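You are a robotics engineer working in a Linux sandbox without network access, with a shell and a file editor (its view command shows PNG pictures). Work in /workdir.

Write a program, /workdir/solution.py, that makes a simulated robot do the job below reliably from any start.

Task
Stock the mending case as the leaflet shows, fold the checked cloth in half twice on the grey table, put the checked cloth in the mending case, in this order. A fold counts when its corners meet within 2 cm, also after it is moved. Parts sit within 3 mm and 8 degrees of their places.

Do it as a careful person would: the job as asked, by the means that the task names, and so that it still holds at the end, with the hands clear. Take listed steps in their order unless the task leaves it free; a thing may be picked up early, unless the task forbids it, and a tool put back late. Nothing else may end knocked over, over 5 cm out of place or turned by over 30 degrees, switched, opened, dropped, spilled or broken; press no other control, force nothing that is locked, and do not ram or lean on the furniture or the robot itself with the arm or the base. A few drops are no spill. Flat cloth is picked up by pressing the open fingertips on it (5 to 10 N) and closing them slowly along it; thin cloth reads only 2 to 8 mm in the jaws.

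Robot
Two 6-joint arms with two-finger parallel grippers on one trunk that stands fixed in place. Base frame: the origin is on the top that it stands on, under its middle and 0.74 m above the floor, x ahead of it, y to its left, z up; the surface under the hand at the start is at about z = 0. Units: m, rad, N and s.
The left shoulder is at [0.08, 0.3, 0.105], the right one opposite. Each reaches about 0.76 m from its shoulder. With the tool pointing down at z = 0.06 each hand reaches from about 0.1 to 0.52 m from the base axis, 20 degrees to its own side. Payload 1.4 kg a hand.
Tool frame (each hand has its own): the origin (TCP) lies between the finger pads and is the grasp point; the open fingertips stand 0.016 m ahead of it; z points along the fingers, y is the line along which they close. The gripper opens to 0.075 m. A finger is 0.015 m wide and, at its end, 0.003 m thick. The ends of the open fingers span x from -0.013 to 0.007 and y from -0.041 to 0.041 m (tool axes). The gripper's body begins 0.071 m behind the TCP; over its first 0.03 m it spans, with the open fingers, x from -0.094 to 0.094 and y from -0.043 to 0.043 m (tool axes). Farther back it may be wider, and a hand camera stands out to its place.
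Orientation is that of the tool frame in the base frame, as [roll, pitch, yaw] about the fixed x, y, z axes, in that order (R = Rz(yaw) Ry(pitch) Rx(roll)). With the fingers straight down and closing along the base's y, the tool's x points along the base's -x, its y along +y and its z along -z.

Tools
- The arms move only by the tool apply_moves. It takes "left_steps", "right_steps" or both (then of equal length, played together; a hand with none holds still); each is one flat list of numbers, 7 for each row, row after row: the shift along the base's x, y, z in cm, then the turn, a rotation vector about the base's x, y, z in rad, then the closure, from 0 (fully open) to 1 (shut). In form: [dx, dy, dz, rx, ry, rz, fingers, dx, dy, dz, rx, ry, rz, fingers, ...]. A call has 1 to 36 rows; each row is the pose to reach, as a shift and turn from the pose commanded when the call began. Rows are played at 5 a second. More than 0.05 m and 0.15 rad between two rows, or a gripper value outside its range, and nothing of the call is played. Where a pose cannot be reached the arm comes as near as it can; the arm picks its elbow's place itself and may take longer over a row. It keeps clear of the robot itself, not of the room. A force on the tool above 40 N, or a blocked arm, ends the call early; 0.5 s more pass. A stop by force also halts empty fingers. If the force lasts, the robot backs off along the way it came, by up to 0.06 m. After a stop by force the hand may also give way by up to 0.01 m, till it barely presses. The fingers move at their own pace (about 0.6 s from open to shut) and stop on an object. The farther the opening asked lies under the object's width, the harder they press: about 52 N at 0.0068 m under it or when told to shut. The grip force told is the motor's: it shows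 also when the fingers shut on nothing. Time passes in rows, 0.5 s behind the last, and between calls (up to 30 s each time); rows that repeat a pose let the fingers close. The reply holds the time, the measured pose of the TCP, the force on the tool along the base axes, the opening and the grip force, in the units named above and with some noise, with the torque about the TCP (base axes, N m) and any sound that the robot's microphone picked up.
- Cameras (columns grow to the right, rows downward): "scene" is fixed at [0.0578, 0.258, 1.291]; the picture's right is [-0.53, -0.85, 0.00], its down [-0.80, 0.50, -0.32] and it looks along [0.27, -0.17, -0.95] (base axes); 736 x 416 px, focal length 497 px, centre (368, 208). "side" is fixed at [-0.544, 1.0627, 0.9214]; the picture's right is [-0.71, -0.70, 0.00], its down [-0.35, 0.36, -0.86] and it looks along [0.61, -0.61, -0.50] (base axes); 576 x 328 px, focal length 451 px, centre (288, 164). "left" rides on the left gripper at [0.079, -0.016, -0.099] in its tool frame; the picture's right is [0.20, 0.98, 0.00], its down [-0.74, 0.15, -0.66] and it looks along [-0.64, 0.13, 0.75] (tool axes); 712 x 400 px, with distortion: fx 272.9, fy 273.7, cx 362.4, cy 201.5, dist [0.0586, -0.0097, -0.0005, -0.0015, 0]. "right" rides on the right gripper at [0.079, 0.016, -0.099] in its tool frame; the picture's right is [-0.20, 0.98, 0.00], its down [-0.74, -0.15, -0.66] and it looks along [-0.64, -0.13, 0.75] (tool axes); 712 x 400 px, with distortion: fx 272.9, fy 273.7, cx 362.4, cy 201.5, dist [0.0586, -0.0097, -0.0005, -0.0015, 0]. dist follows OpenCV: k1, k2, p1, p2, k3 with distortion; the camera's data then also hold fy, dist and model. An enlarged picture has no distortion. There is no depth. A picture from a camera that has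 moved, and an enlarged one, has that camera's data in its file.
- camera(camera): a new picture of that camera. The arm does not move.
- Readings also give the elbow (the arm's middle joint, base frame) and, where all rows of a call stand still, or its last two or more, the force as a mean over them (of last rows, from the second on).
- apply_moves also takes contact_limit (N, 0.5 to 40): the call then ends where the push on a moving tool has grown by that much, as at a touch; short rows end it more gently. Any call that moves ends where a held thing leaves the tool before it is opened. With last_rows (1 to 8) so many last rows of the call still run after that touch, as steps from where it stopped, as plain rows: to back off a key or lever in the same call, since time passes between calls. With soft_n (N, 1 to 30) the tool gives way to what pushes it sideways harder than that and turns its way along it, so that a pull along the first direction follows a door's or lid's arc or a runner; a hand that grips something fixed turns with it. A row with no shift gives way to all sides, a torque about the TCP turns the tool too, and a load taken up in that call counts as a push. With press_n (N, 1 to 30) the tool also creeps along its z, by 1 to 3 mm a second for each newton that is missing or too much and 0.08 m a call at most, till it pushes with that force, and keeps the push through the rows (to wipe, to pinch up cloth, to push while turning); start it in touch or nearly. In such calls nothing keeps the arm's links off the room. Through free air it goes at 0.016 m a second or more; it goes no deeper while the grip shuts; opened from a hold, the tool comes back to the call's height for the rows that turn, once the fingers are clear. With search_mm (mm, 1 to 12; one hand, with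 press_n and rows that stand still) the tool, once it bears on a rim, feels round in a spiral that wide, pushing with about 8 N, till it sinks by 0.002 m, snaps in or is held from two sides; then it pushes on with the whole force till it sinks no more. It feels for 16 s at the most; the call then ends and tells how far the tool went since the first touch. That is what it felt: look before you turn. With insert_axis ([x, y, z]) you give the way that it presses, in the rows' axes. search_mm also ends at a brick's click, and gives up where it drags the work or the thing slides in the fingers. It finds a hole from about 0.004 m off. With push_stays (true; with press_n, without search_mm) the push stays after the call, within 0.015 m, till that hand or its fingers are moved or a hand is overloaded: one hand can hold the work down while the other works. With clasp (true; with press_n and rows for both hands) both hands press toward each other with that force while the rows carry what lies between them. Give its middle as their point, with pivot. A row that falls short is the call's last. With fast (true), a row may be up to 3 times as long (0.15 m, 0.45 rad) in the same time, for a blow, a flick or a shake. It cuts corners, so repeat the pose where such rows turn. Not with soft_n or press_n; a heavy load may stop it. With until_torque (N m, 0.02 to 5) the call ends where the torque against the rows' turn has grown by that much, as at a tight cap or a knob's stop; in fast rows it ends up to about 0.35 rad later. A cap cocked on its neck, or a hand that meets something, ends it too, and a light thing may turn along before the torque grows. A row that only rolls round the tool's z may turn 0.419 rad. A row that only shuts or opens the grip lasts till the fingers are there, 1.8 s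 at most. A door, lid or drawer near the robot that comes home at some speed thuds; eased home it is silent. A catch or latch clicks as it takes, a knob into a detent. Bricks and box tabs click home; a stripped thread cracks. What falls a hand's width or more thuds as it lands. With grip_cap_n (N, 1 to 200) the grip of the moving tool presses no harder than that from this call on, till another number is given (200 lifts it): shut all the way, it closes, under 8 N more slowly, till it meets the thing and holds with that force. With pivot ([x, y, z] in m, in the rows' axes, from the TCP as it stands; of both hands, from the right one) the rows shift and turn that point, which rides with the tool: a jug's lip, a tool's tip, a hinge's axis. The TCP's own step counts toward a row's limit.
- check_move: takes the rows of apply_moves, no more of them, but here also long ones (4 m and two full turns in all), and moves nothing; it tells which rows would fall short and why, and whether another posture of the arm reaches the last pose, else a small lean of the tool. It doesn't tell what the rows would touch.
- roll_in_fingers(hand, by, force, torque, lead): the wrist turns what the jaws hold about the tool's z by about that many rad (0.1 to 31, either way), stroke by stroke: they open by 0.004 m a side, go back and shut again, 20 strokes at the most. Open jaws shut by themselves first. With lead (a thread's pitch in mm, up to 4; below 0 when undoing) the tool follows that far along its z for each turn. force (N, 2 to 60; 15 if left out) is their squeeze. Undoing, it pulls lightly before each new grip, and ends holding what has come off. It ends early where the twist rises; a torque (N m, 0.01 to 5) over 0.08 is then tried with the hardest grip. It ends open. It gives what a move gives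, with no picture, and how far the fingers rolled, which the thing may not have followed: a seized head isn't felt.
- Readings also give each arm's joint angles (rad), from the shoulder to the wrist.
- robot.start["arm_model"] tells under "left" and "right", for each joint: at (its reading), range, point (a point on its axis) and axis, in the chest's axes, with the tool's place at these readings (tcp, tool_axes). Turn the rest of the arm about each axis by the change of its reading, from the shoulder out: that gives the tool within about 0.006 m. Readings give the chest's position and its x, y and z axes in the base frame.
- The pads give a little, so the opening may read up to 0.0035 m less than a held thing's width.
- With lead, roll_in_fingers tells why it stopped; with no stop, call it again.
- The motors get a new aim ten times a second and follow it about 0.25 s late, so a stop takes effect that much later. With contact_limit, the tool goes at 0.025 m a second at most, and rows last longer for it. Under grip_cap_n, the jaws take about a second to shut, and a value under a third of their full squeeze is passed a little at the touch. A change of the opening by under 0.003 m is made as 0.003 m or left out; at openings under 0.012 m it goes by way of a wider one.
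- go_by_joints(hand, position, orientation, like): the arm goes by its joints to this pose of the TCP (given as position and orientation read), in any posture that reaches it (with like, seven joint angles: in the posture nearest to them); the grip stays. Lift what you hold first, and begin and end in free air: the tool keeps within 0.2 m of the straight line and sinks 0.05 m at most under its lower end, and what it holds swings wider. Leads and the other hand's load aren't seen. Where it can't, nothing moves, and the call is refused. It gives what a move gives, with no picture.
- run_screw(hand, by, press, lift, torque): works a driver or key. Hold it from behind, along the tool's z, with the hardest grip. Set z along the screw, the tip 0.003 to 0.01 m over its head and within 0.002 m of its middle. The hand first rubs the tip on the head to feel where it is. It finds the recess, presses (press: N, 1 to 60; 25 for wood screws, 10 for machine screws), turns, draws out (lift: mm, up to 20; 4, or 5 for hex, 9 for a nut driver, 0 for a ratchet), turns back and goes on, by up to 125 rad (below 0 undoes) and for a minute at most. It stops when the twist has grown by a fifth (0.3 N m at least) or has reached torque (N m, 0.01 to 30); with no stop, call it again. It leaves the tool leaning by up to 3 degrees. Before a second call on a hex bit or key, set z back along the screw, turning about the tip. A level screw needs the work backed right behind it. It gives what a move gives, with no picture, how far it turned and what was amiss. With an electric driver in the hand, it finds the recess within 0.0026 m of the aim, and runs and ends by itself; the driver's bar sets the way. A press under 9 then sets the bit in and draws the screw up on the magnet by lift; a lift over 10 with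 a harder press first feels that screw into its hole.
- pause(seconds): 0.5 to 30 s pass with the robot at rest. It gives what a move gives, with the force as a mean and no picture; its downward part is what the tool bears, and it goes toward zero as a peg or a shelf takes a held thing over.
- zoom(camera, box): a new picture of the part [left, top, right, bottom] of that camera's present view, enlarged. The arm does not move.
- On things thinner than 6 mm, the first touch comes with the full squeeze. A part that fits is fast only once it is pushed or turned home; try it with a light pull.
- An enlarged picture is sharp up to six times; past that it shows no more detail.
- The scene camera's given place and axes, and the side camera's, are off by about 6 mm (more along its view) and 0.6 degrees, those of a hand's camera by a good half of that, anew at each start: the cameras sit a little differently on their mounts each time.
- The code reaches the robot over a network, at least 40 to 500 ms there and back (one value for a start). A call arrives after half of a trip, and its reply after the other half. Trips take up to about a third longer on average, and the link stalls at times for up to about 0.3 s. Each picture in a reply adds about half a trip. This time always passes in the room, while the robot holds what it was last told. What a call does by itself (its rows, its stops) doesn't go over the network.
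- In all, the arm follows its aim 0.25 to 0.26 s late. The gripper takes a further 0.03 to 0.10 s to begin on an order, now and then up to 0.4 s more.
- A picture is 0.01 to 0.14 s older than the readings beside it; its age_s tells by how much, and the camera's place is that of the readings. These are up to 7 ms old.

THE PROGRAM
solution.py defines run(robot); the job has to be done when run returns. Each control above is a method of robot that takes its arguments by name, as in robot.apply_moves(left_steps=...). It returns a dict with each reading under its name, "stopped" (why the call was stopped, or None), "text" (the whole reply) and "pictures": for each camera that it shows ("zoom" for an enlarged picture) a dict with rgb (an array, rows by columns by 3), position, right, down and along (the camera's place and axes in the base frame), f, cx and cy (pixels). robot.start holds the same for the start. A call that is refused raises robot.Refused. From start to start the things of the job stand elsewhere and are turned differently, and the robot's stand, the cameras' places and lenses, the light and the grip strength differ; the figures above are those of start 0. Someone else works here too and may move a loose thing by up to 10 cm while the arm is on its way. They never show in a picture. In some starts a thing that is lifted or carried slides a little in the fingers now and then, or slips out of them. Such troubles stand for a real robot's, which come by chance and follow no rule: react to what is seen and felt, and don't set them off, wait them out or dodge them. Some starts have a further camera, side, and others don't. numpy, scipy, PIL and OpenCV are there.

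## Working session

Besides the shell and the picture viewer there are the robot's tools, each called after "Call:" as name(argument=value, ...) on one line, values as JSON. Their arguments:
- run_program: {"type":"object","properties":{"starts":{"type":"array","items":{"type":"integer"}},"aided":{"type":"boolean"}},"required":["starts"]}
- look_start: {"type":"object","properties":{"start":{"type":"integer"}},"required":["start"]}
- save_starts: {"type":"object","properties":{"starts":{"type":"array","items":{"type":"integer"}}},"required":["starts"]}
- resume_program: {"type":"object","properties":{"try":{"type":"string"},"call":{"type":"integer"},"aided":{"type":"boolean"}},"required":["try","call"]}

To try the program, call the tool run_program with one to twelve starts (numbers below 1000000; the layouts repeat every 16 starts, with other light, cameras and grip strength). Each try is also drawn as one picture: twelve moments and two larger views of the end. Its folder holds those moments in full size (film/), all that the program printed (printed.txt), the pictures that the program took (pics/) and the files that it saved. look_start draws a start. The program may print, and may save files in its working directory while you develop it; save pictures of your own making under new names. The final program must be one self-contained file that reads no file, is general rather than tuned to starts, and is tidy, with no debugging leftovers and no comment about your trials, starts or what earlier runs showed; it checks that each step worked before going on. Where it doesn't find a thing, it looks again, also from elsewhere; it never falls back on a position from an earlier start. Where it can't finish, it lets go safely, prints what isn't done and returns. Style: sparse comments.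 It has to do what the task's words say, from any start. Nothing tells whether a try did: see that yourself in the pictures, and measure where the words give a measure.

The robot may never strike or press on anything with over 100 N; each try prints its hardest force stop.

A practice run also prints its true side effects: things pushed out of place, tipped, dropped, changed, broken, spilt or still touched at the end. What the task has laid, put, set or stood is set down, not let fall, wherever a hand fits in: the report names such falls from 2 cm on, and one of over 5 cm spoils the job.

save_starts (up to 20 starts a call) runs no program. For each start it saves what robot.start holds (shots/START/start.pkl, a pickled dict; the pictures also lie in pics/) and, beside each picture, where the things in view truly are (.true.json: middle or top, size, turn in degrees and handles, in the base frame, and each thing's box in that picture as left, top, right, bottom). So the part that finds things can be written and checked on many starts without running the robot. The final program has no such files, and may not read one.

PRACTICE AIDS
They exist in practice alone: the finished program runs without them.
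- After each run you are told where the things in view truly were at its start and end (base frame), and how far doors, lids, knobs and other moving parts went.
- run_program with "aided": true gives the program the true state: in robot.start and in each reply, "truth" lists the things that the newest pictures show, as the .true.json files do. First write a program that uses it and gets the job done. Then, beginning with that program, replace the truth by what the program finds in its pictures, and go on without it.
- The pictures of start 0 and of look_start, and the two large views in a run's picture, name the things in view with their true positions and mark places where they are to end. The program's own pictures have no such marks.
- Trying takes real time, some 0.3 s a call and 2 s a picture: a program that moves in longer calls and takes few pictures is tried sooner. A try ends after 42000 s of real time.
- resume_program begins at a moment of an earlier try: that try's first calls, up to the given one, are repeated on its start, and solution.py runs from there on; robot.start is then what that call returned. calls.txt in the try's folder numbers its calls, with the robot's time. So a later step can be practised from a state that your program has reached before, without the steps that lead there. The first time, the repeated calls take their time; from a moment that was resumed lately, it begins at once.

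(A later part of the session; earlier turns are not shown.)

```bash
cd /workdir && awk '$1>=193 && $1<=232' runs/191_start536/log.txt | grep -v "view \|case fit" | cut -c1-150 | grep -v "held\|sighted" | head -24; sed -n '/    def standing_poses/,/    def held_in_case/p' src/6_stock.py;  sed -n '/    def set_aside/,/    def recover/p' src/6_stock.py; grep -h "leant on" runs/1[5-9]*/log.txt | wc -l; grep -l "leant on" runs/1[4-9]*/log.txt; python3 vv.py 191/536:173,176,181; grep -n "LINK_BALLS =" -A8 src/1_geometry.py
```

```text
193 322s  move r 15  [ -36.8 -561.7   24. ] F [-0.3, 0.3, 3.7] gap 0.0346 22.1 the right forearm leant on something, up to 17 N stops so far: 2
194 324s  move r 5  [ -37.6 -561.8   24. ] F [0.2, -0.2, 1.4] gap 0.0462 0.0 stops so far: 2
196 326s  move r 7  [ -32.3 -556.4   66.6] F [-1.8, 2.0, -2.3] gap 0.0462 0.0 the right forearm leant on something, up to 6 N stops so far: 2
199 331s  move r 13  [ -24.2 -535.5  106.5] F [-1.6, -0.1, 0.3] gap 0.0462 0.1 the right forearm leant on something, up to 45 N hardest press of base,
202 334s  move r 24  [ -17.8 -532.7  159.6] F [1.0, 0.1, 1.1] gap 0.0462 0.1 the right forearm leant on something, up to 12 N hardest press of base, t
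205 341s  move r 24  [ 182.3 -610.3  432.4] F [-0.9, -0.3, 0.9] gap 0.0462 0.0 hardest press of base, trunk or arm so far: 43 N stops so far: 4
206 341s  NOTE case moved 0.4449
206 341s  grasp [-2.0506  0.0928  0.5283 -0.6269  0.1155  1.6122] lean 0.1 0.064
207 346s  move r 4  [ 181.9 -610.1  434.5] F [-0.4, -1.4, 3.8] gap 0.0642 0.1 hardest press of base, trunk or arm so far: 43 N stops so far: 4
209 352s  move r 17  [   7.6 -561.4  332.5] F [2.0, -0.4, 2.7] gap 0.0642 0.1 hardest press of base, trunk or arm so far: 43 N stops so far: 4
210 356s  move r 17  [ -34.1 -558.    73.5] F [0.2, 1.8, -1.2] gap 0.0642 0.0 hardest press of base, trunk or arm so far: 43 N stops so far: 4
214 359s  move r 2  [ -34.3 -561.9   72.9] F [-0.7, 0.1, -0.1] gap 0.0642 0.0 hardest press of base, trunk or arm so far: 43 N stops so far: 4
215 363s  move r 15  [ -35.5 -561.3   24.3] F [0.7, 0.4, -0.8] gap 0.0642 0.0 hardest press of base, trunk or arm so far: 43 N stops so far: 4
216 363s  grasp miss [1.1119 0.0191 1.1132]
217 366s     move r 7 {'grip_cap_n': 25} [ -35.3 -560.9   24.5] F [-1.2, -0.6, 0.1] gap 0.035 6.7 hardest press of base, trunk or arm so far: 43 N sto
218 368s  move r 3  [ -35.3 -561.    24.5] F [0.6, 0.1, 0.1] gap 0.0348 22.2 hardest press of base, trunk or arm so far: 43 N stops so far: 4
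220 370s  move r 4  [ -34.2 -559.8   41.7] F [0.1, -0.5, -0.4] gap 0.0348 22.4 hardest press of base, trunk or arm so far: 43 N stops so far: 4
222 375s  move r 18  [ 172.9 -482.6  113.4] F [-0.1, -2.1, -0.2] gap 0.0348 22.2 hardest press of base, trunk or arm so far: 43 N stops so far: 4
223 380s  move r 17  [ 245.4 -321.9   53.6] F [0.6, -0.4, 1.5] gap 0.0348 21.9 hardest press of base, trunk or arm so far: 43 N stops so far: 4
225 380s  in case tape measure[ 43.6 -85.   29.6][-0.01  0.    1.  ]0.91 off [ 2.6 -1.  18.6] drift [-1.0364  0.4867  0.4714]
226 384s  move r 11  [ 241.3 -321.2   38.1] F [-0.3, 0.3, -0.4] gap 0.0348 22.4 hardest press of base, trunk or arm so far: 43 N stops so far: 4
228 384s  in case tape measure[ 39.  -83.8  13.7][0.01 0.   1.  ]0.72 off [-1.9902  0.2076  2.7095] drift [-1.0472  0.2029  0.4689]
229 388s  move r 11  [ 243.7 -321.1   37.5] F [-1.4, -0.5, -1.6] gap 0.0348 22.8 hardest press of base, trunk or arm so far: 43 N stops so far: 4
230 392s  move r 13  [ 246.5 -321.8   34.2] F [-0.9, 1.1, 4.6] gap 0.0348 22.4 hardest press of base, trunk or arm so far: 43 N stops so far: 4
    def standing_poses(self, spot, most_lean=PI):
        """Tool poses that stand the held part on the spot, the best first, and the room round them."""
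        arm, held = self.arm, self.arm.held
        turns = span(2, .1)
        matrices = hand_down(heading(arm.outward(spot)) + turns, np.clip(standing_lean(held.axis), -most_lean, most_lean))
        tools = pose(spot + held.shape.resting_height(matrices @ (held.axis * [1, 0, 1])) * Z - matrices @ held.middle, matrices)
        room = np.min([arm.clearance(each, held.shape.width + .008)
                       for each in (tools, backed(tools, .025), backed(tools, .05), shifted(tools, .04 * Z))], 0)
        # What the hand cannot tip far enough is set down crosswise, to be taken from its other end.
        strain = abs(abs(turns) - 1.6 * (standing_lean(held.axis) < -.7))
        order = [i for i in np.argsort(.4 * strain + .02 / np.clip(room, 1e-4, .012)) if room[i] > -.001]
        return tools[order], room[order]

    def push_down(self, depth, case):
        self.arm.quiver(line(self.arm.goal, shifted(self.arm.goal, -depth * Z), .001 if depth < .011 else .002, rows=6), 1.15)
        return self.held_in_case(case)

    def insert(self):
        arm, name = self.arm, self.arm.held.name
        x, y, top, bottom = SEATS[name]
        dev_drop(self)  #D
        arm.go_to_any(shifted(self.standing_poses(self.seat(name))[0], (top - bottom + .016) * Z))
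        part, case = self.held_in_case(self.room.case)
        for _ in range(3):
            upright = rot(case[:3, :3] @ np.cross(part.axis, Z))
            hover = pose(apply(case, [x, y, top + .004]), upright) @ pose(-apply(case, part.foot)) @ arm.tool
            if arm.clearance([hover, shifted(hover, (bottom - top - .004) * Z)]).min() < -.003:
                raise Trouble('it has turned in the fingers')
            arm.settle(hover)
            part, case = self.held_in_case(case)
            if part.axis[2] > np.cos(.035):
                break
        hover = shifted(hover, case[:3, :3] @ ([x, y, top + .003] - part.foot))
        for attempt in range(12):
            arm.settle(hover)
            part, case = self.push_down(.0105, case)
            if .001 < top - part.foot[2] < .0035:
                part, case = self.push_down(.004, case)
            if part.foot[2] < top - .003:
                break
            if part.axis[2] < np.cos(.12) or norm(part.foot - [x, y, top]) > .008:
                raise Trouble('it has slid in the fingers')
            eye = apply(inverse(case), place(arm.tool @ arm.mount))
            on_rim = eye + (part.foot - eye) * (top - .0003 - eye[2]) / (part.foot[2] - eye[2])
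            scatter = rot(2.4 * attempt * Z) @ X * .0005 * np.sqrt(max(attempt - 1, 0))
            hover = shifted(hover, case[:3, :3] @ flat([x, y, top] - on_rim + scatter) * (.6 if attempt else .8))
            dev('on rim', (on_rim - [x, y, top]) * 1000)  #D
        else:
            raise Trouble('it does not go in')
        dev('PECKS', name, attempt + 1)  #D
        for _ in range(3):
            part, case = self.push_down(part.foot[2] - bottom + .004, case)
            if part.foot[2] < bottom + .0015:
                break
        arm.glide(shifted(arm.goal, (arm.tool[2, 3] - arm.goal[2, 3]) * Z))
        part = self.release()
        if not self.sits(part, case):
            self.face(part)
            if not self.sits(part, self.room.case):
                raise Trouble('it does not sit in its place')
        part.foot, part.axis = self.seat(name), Z

    def sits(self, part, case):
        case, seat = self.see_case(case), self.seat(part.name)
        view = self.arm.look(around(part, .008))
        view.frame, view.hidden_below = self.room.case @ inverse(case) @ view.frame, HIDDEN_BELOW[part.name]
        seen = fit_part(view, Part(part.name, seat), .0001, .02)
        dev('SEATED', seen, (seen.foot - seat) * 1000)  #D
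        return seen.merit > .4 and norm(seen.foot - seat) < .0017 and seen.axis[2] > np.cos(.1)

    def release(self):
        arm, part = self.arm, self.arm.held.moved(self.arm.tool)
        arm.held, part.known = None, True
        self.room.parts.append(part)
        arm.set_opening(part.shape.width + .01, 3)
        arm.withdraw()
        if norm(place(arm.goal) - place(arm.tool)) > .009:
            arm.retake_aim()
        return part

    def set_aside(self):
        """Stand the held part, as upright as the hand can, on a free spot within easy reach."""
        arm, room = self.arm, self.room
        spots = self.spots[(self.unseen < .3) & (apply(inverse(room.case), self.spots)[:, 1] < .06)][::23]
        ease = (np.minimum(room.distance(flat(spots) + .03 * Z), .06) - .5 * abs(norm(spots - flat(place(arm.root))) - .3)
                - .1 * norm(spots - place(arm.tool)) + room.on_table(spots, .05))
        for lean in np.arange(min(abs(standing_lean(arm.held.axis)), 1.1), -.01, -.07):
            choices = (self.standing_poses(spot, lean) for spot in spots[np.argsort(-ease)[:300:10]])
            tools = [tools[0] for tools, clear in choices if len(tools) and clear[0] > .001]
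            if tools:
                break
        else:
            raise Trouble('there is no room to set it down')
        arm.go_to_any(shifted(np.array(tools), .02 * Z))
        self.check_hold()
        part = arm.held.moved(arm.tool)
        spot = room.grounded(part.middle)
        dev('ASIDE', spot, 'lean', standing_lean(arm.held.axis), lean)  #D
        arm.quiver(line(arm.goal, shifted(arm.tool, spot + (part.shape.resting_height(part.axis) - .003) * Z - part.middle), .002), 1)
        part = self.release()
        if part.axis[2] < .995:
            part.foot, part.axis, part.known, self.fallen = spot, Z, False, part
            self.lose(part)

    def recover(self):
        """Get the hand free and empty after a step that did not work."""
        arm = self.arm
        self.rig.call('pause', seconds=.5)
        if norm(place(arm.goal) - place(arm.tool)) > .009 or arm.halted:
            arm.retake_aim()
        if arm.held is not None and self.holding():
            arm.glide(arm.raised(arm.goal, .03), .008)
            with suppress(Trouble):
                self.check_hold()
            self.set_aside()
            return
        if arm.held is not None:
            self.fallen, arm.held = Part(arm.held.name, self.room.grounded(tip(arm.tool))), None
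            self.lose(self.fallen)
        if arm.tool[2, 3] < .07:
            arm.set_opening(min(arm.gap + .012, OPEN))
            arm.withdraw()

    def lose(self, part):
        dev('LOST', part)  #D
        self.unseen[norm(self.spots - part.foot) < .13], self.searches = 1, 0

    def fell_home(self):
        """Whether the fallen part has dropped into its seat."""
        part = Part(self.fallen.name, self.seat(self.fallen.name))
        if norm(self.fallen.foot - part.foot) > .05:
            return False
        self.face(part)
        if not self.sits(part, self.room.case):
            return False
        self.room.parts[:] = [old for old in self.room.parts if norm(old.middle - part.middle) > .017] + [part]
        part.known = True
        return True

    def stock(self, name):
        """Set a part in its place. Returns the fault if that cannot be done."""
        save_state(self, self.rig, name[:4].strip())  #D
        self.fallen, self.searches = None, 0
        for self.failures in range(10):
            try:
                if self.failures:
                    self.recover()
                    self.rig.stand_aside(self.room.case_area())
                    follow_case(self.rig)
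                if not (self.fallen and self.fell_home()):
                    self.pick(self.find(name))
                    self.insert()
                return None
            except SETBACKS as trouble:
                reason = trouble
                dev('TROUBLE', name, repr(reason), [(x.name, x.lineno) for x in traceback.extract_tb(trouble.__traceback__)][1:4])  #D
        with suppress(*SETBACKS):
            self.recover()
        return f'set the {name}{" spool" * (name in THREADS)} in its place ({reason})'

    def stock_all(self):
        """Stock the case in the leaflet's order. Returns what could not be done."""
        while len(self.room.parts) < len(ORDER) and self.searches < 8:
            self.search()
        return [fault for fault in map(self.stock, ORDER) if fault]
    def set_aside(self):
        """Stand the held part, as upright as the hand can, on a free spot within easy reach."""
        arm, room = self.arm, self.room
        spots = self.spots[(self.unseen < .3) & (apply(inverse(room.case), self.spots)[:, 1] < .06)][::23]
        ease = (np.minimum(room.distance(flat(spots) + .03 * Z), .06) - .5 * abs(norm(spots - flat(place(arm.root))) - .3)
                - .1 * norm(spots - place(arm.tool)) + room.on_table(spots, .05))
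        for lean in np.arange(min(abs(standing_lean(arm.held.axis)), 1.1), -.01, -.07):
            choices = (self.standing_poses(spot, lean) for spot in spots[np.argsort(-ease)[:300:10]])
            tools = [tools[0] for tools, clear in choices if len(tools) and clear[0] > .001]
            if tools:
                break
        else:
            raise Trouble('there is no room to set it down')
        arm.go_to_any(shifted(np.array(tools), .02 * Z))
        self.check_hold()
        part = arm.held.moved(arm.tool)
        spot = room.grounded(part.middle)
        dev('ASIDE', spot, 'lean', standing_lean(arm.held.axis), lean)  #D
        arm.quiver(line(arm.goal, shifted(arm.tool, spot + (part.shape.resting_height(part.axis) - .003) * Z - part.middle), .002), 1)
        part = self.release()
        if part.axis[2] < .995:
            part.foot, part.axis, part.known, self.fallen = spot, Z, False, part
            self.lose(part)

    def recover(self):
17
runs/177_start508/log.txt
runs/181_start408/log.txt
runs/191_start536/log.txt
runs/191_start540/log.txt
201:LINK_BALLS = (grid([0], [0], np.linspace(0, .264, 9), [.042]),
202-              np.linspace([0, 0, .03, .05], [.245, 0, .06, .04], 7),
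203-              np.array([[.045, 0, -.074, .042], [.07, 0, -.074, .032], [.035, 0, -.03, .035]]))
```

View /workdir/runs/191_start536/film.png

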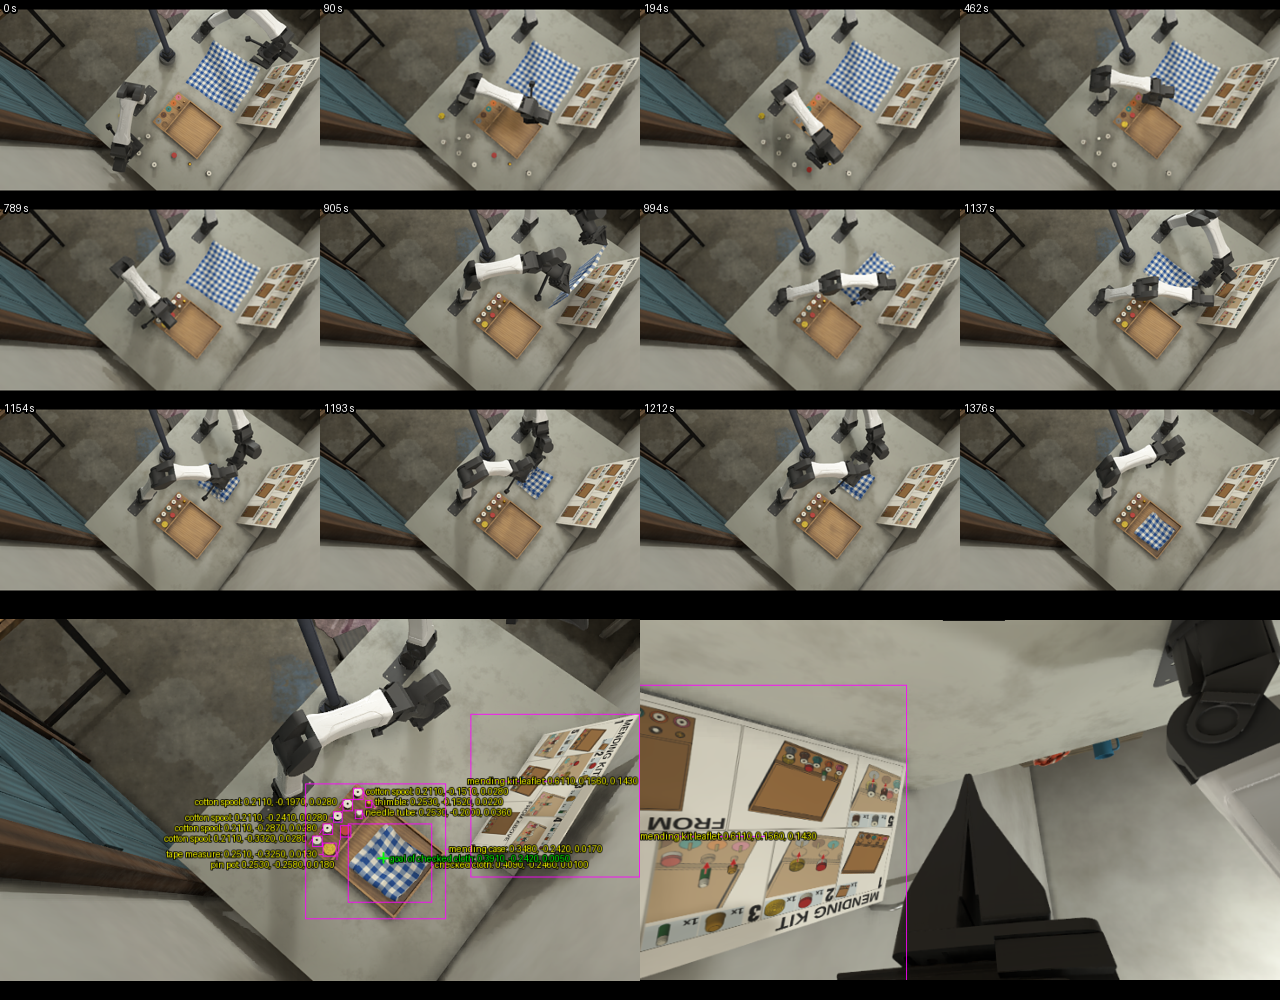

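```bash
cd /workdir && grep -B2 -A1 "leant on" runs/191_start540/log.txt runs/181_start408/log.txt runs/177_start508/log.txt | cut -c6-200; grep -n "^199\|^202" runs/191_start536/log.txt | cut -c60-420; python3 - <<'E'
from devlib import *
V=runviews('191_start536'); print(V[0].keys())
for v in V:
    if 160<v['n']<222 and v['camera']=='right' and v['n'] in (169,173,176,181,192,216): print(v['n'],{k:np.round(v[k],2) for k in v if k in('joints','read')})
E
sed -n '/^ROOTS/,$p' src/1_geometry.py | grep -v "^$" | head -90
```

```text
191_start540/log.txt-533 745s     move r 4  [ 418.2 -114.3  166.8] F [1.7, 2.2, 0.4] gap 0.0 41.4
191_start540/log.txt-535 750s     move l 18  [415.4 199.2  68.1] F [-3.0, 0.9, -0.7] gap 0.0 41.0
191_start540/log.txt:537 754s  move r 19  [181.8 140.2  72.5] F [0.8, 1.5, 0.5] gap 0.0 41.5 the right forearm leant on something, up to 16 N
191_start540/log.txt-539 756s     move l 5  [414.6 198.1  31.8] F [0.4, 0.1, 1.2] gap 0.0 40.7

181_start408/log.txt-147 142s     check left hand would fall short: row 27, 28, 29, 30 (row 27: the arm would meet the other arm; short by 0.025 m and 0.035 rad; another posture of the arm reache
181_start408/log.txt-149 149s     move l 18  [322.7 522.5 306.4] F [1.4, 0.6, 3.2] gap 0.0401 0.1
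181_start408/log.txt:150 153s  move l 18  [427.5 281.   59.5] F [3.7, 2.9, -0.2] gap 0.0401 0.0 the left forearm leant on something, up to 11 N
181_start408/log.txt-150 153s  TIGHT r ['make', 'take_up', 'set_opening', 'follow'] 89 [ 0.07 -0.28  0.1 ] own 62 range 0.02
181_start408/log.txt:151 155s  move r 4  [ 90.  165.1 204.3] F [0.1, -1.7, -0.3] gap 0.0401 0.1 the left forearm leant on something, up to 10 N
181_start408/log.txt-152 155s  TIGHT r ['make', 'take_up', 'travel', 'follow'] 78 [ 0.09 -0.29  0.1 ] own 44 range 0.01
181_start408/log.txt:153 160s  move r 18  [433.  -35.4  75.2] F [0.2, 1.0, 2.8] gap 0.0401 0.0 the left forearm leant on something, up to 7 N
181_start408/log.txt-154 162s     move l 4  [426.8 272.9  59.6] F [4.1, 1.5, -0.4] gap 0.0401 0.1

177_start508/log.txt-671 1112s     move r 4  [ 422.4 -112.8  165.9] F [2.7, 0.8, 0.6] gap 0.0 43.5
177_start508/log.txt-673 1118s     move r 20  [329.6  54.5 567.7] F [-1.7, -3.2, -5.6] gap 0.0 43.7
177_start508/log.txt:674 1122s  move r 19  [171.5 103.4 146.6] F [-0.2, -0.3, 0.6] gap 0.0 43.5 the right forearm leant on something, up to 16 N stops so far: 1 stopped in row 16 (right hand): th
177_start508/log.txt-675 1124s  move l 4  [403.2 165.5  70.7] F [1.0, 0.6, 0.3] gap 0.0 38.7 stops so far: 1
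177_start508/log.txt-677 1126s  move l 5  [403.8 165.6  70.8] F [1.9, -0.8, 1.2] gap 0.0 39.4 stops so far: 1
177_start508/log.txt-678 1128s  move r 4  [171.5 103.4 146.5] F [0.0, 0.5, -1.1] gap 0.0 43.6 stops so far: 1
177_start508/log.txt:680 1131s  move r 7  [165.3 108.  152.8] F [0.0, -1.3, 0.3] gap 0.0 44.0 the right forearm leant on something, up to 38 N hardest press of base, trunk or arm so far: 38 N sto
177_start508/log.txt:682 1136s  move r 19  [ 337.  -145.6  430.6] F [-0.2, 0.2, -1.0] gap 0.0 43.4 the left forearm leant on something, up to 7 N hardest press of base, trunk or arm so far: 38 N 
177_start508/log.txt-683 1138s  move l 4  [413.7 193.7  70.6] F [-0.2, 0.1, -0.4] gap 0.0 38.8 hardest press of base, trunk or arm so far: 38 N stops so far: 2
.1, 0.3] gap 0.0462 0.1 the right forearm leant on something, up to 45 N hardest press of base, trunk or arm so far: 43 N stops so far: 3 stopped in row 10 (right hand): the arm was blocked (forearm on something outside); the commanded pose is now the measured one
, 1.1] gap 0.0462 0.1 the right forearm leant on something, up to 12 N hardest press of base, trunk or arm so far: 43 N stops so far: 4 stopped in row 6 (right hand): the arm was blocked; the commanded pose is now the measured one
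dict_keys(['n', 'camera', 'focal', 'centre', 'frame', 'cast', 'screens', 'truth', 'who', 'case', 'table', 'leaflet', 'tool', 'mount', 'gap', 'read', 'held', 'parts', 'file'])
169 {'read': array([-1.94, -0.36,  0.91, -0.72,  0.06,  0.38])}
173 {'read': array([-1.94, -0.41,  0.74, -0.5 ,  0.06,  0.38])}
176 {'read': array([-2.04,  0.07,  0.42, -0.56,  0.11,  1.44])}
181 {'read': array([-2.05,  0.07,  0.41, -0.54,  0.11,  1.45])}
192 {'read': array([-2.06,  0.07,  0.4 , -0.54,  0.11,  1.45])}
216 {'read': array([-2.05,  0.09,  0.51, -0.68,  0.12,  1.56])}
ROOTS = {'left': pose([.06, .3, .105]), 'right': pose([.06, -.3, .105])}
DOWN = np.diag([-1., 1., -1.])
WRIST = np.array([-.044, 0, -.1663])
CAMERA = pose([.078, .017, -.0997], rot([-.5154, -.632, 1.6906]))
TIP = .016
OPEN = .075
LOWER = np.array([-2.583, -1.536, -1.536, -3.107, -1.536, -2.059])
UPPER = np.array([2.583, 2.059, 1.483, -.035, 1.536, 2.059])
def hand_down(yaw, lean=0.):
    """Fingers down, camera looking along yaw; a positive lean points them ahead."""
    return rot(np.multiply.outer(yaw, Z)) @ rot(-np.multiply.outer(lean, Y)) @ DOWN
def tip(tools):
    return place(tools) + TIP * tools[..., :3, 2]
def at_tip(points, matrices):
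    return backed(pose(points, matrices), TIP)
def swung(tool, turns):
    """The tool turned about its fingertips."""
    return at_tip(tip(tool), rot(turns) @ tool[:3, :3])
def links(root, joints):
    """Frames of upper arm, forearm, wrist and tool for rows of joint angles."""
    def turn(i, axis):
        return rot(np.multiply.outer(joints[..., i], axis))
    upper = root @ pose(0 * Z, turn(0, Z)) @ pose([.02, 0, 0], turn(1, Y))
    fore = upper @ pose([0, 0, .264], turn(2, Y))
    wrist = fore @ pose([.245, 0, .06], turn(3, Y))
    tool = wrist @ pose([0, 0, -.074], turn(4, -X) @ turn(5, -Z) @ DOWN) @ pose(-WRIST)
    return upper, fore, wrist, tool
def forward(root, joints):
    return links(root, joints)[3]
def backward(root, tool):
    """Joint angles for tool poses; NaN where the arm is too short."""
    tool = inverse(root) @ tool
    wrist = place(tool) + tool[..., :3, :3] @ WRIST
    swing = heading(wrist)
    rest = rot(-np.multiply.outer(swing, Z)) @ tool[..., :3, :3] @ DOWN
    pitch = np.arctan2(rest[..., 0, 2], rest[..., 2, 2])
    bend = np.arcsin(np.clip(rest[..., 1, 2], -1, 1))
    roll = -np.arctan2(rest[..., 1, 0], rest[..., 1, 1])
    out = norm(flat(wrist)) - .02 + .074 * np.sin(pitch)
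    up = wrist[..., 2] + .074 * np.cos(pitch)
    fore = np.hypot(.245, .06)
    cosine = (out ** 2 + up ** 2 - .264 ** 2 - fore ** 2) / (2 * .264 * fore)
    fold = np.where(abs(cosine) < 1, np.arccos(np.clip(cosine, -1, 1)), np.nan)
    shoulder = np.arctan2(out, up) - np.arctan2(fore * np.sin(fold), .264 + fore * np.cos(fold))
    elbow = fold - np.arctan2(.245, .06)
    return np.stack([swing, shoulder, elbow, pitch - shoulder - elbow, bend, roll], -1)
def sag(joints):
    """How far the joints give under the arm's weight, unseen by the motors."""
    upper, fore, hand = np.cumsum(joints[..., 1:4], -1).T
    wrist = -1.42 * np.sin(hand)
    elbow = wrist + 1.28 * np.sin(fore) + 4.38 * np.cos(fore)
    return np.array([elbow + 7.44 * np.sin(upper), elbow, wrist]).T * [.0008, .0008, .009] @ np.eye(6)[1:4]
def in_range(joints, margin=.015):
    bent = joints[..., 2] > -1.15 + 2 * margin
    return ((joints > LOWER + margin) & (joints < UPPER - margin)).all(-1) & bent
def finger_thickness(z):
    return np.interp(z, [-.055, -.014, TIP], [.028, .007, .003])
FINGER = np.array([[.007, -.066], [.007, TIP], [-.005, TIP], [-.049, -.027], [-.097, -.049],
                   [-.097, -.066]])
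def finger_balls(gap):
    """Balls (x, y, z, radius) along the rims of both fingers, in the tool frame."""
    rim = np.vstack([np.linspace(a, b, int(norm(b - a) / .007) + 1, endpoint=False)
                     for a, b in zip(FINGER[:-1], FINGER[1:])])
    inset = np.c_[np.clip(rim[:, 0], -.094, .0055), np.minimum(rim[:, 1], TIP - .0015)]
    return np.array([[x, side * (gap / 2 + y), z, .0015] for x, z in inset for side in (1, -1)
                     for y in (.0015, finger_thickness(z) - .0015)])
HAND_BALLS = np.vstack([
    grid(np.linspace(-.083, -.005, 4), np.linspace(-.038, .038, 4), [-.079], [.015]),
    grid([-.044], [0], [-.11, -.14, -.166], [.036]),
    grid(np.linspace(0, .065, 6), [.013], [-.112], [.008]),
    [[.091, .019, -.111, .019]]])
LINK_BALLS = (grid([0], [0], np.linspace(0, .264, 9), [.042]),
              np.linspace([0, 0, .03, .05], [.245, 0, .06, .04], 7),
              np.array([[.045, 0, -.074, .042], [.07, 0, -.074, .032], [.035, 0, -.03, .035]]))
```

View /workdir/v/a.png

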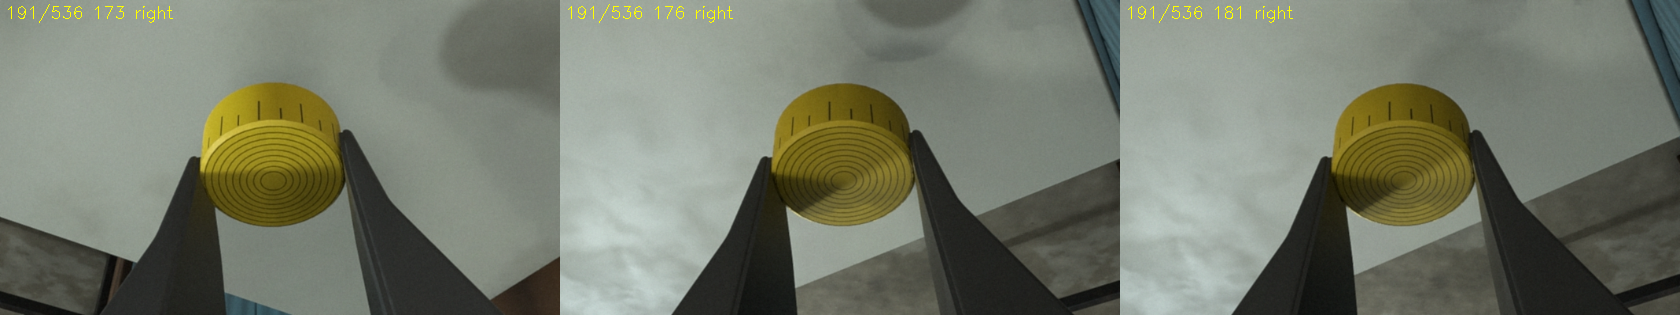

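```bash
cd /workdir && cat > t159.py <<'E'
from devlib import *
V=runviews('191_start536')
for v in V:
    if 170<v['n']<222 and v['camera']=='right':
        fr=links(ROOTS['right'],backward(ROOTS['right'],v['tool'])); 
        P=np.vstack([np.c_[apply(f,b[:,:3]),b[:,3]] for f,b in zip(fr,(*LINK_BALLS,HAND_BALLS))]); i=(P[:,1]-P[:,3]).argmin()
        print(v['n'],i,P[i].round(3),(P[i,1]-P[i,3]).round(3),place(v['table']).round(3))
ims=[]
for r in ('191_start536','191_start529','191_start540','191_start542'):
    V=runviews(r); S=[v for v in V if v['camera']=='scene']; v=load(S[1]); v.frame=S[-1]['frame']; im=bgr(v); T=S[-1]['table']
    for y,c in ((-.6,(0,255,0)),(-.64,(0,0,255))):
        for x in (-.4,-.3,.4): dots(im,v.project(apply(T,grid([x],[y],np.linspace(0,.5,60)))),c)
    ims.append(cv2.resize(im,(800,450)))
cv2.imwrite('v/a.png',np.vstack([np.hstack(ims[:2]),np.hstack(ims[2:])]))
E
python3 t159.py
```

```text
173 17 [-0.016 -0.529  0.247  0.032] -0.561 [ 0.299 -0.025  0.   ]
176 17 [-0.09  -0.615  0.217  0.032] -0.647 [ 0.299 -0.025  0.   ]
181 17 [-0.092 -0.615  0.222  0.032] -0.647 [ 0.299 -0.025  0.   ]
184 17 [-0.093 -0.614  0.221  0.032] -0.646 [ 0.299 -0.025  0.   ]
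189 17 [-0.093 -0.615  0.225  0.032] -0.647 [ 0.299 -0.025  0.   ]
192 17 [-0.095 -0.615  0.225  0.032] -0.647 [ 0.299 -0.025  0.   ]
212 44 [ 0.044 -0.627  0.174  0.019] -0.646 [ 0.299 -0.025  0.   ]
213 44 [ 0.044 -0.627  0.174  0.019] -0.646 [ 0.299 -0.025  0.   ]
216 44 [ 0.044 -0.629  0.125  0.019] -0.648 [ 0.299 -0.025  0.   ]
219 44 [ 0.044 -0.628  0.125  0.019] -0.647 [ 0.299 -0.025  0.   ]
```

View /workdir/v/a.png

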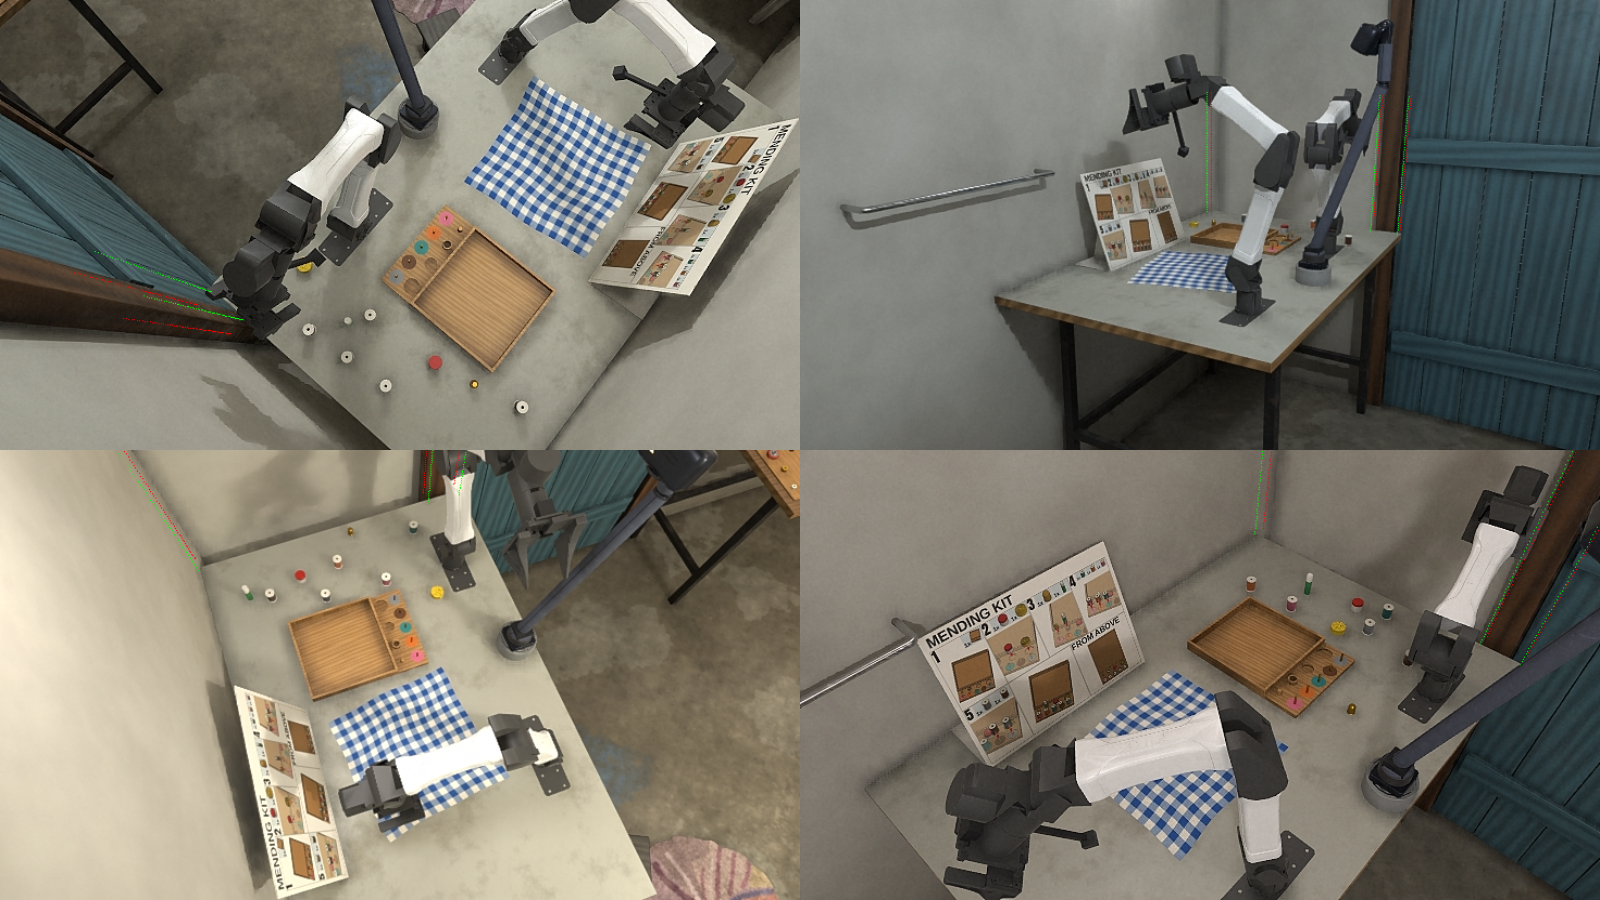

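```bash
cd /workdir && wc -l src/*.py && grep -n "far_distance" -r src | head -20 && sed -n '/def far_distance/,/^    def /p' src/3_room.py
```

```text
   203 src/1_geometry.py
   298 src/2_vision.py
   146 src/3_room.py
   294 src/4_parts.py
   562 src/5_robot.py
   410 src/6_stock.py
   698 src/7_cloth.py
    22 src/8_run.py
   108 src/dev_hooks.py
  2741 total
src/3_room.py:117:    def far_distance(self, points):
src/3_room.py:129:        near = self.far_distance(points)
src/3_room.py:145:        near = [self.far_distance(above), body_distance(above), case_distance(apply(inverse(self.case), above))]
    def far_distance(self, points):
        """Distance to the leaflet and to the walls that may stand behind and beside the table."""
        local = apply(inverse(self.table), points)
        walls = np.minimum(TABLE_HALF[0] - local[..., 0], TABLE_HALF[1] + .04 - abs(local[..., 1]))
        if self.leaflet is None:
            return walls
        local = apply(inverse(self.leaflet), points)
        slope = unit(LEAFLET[2] - LEAFLET[1])
        local[..., 0] = local[..., 0] * slope[2] - local[..., 2] * slope[0]
        return np.minimum(walls, box_distance(local, [0, -.21, -1], [.15, .21, .29]))

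    def distance(self, points, without=None):
```

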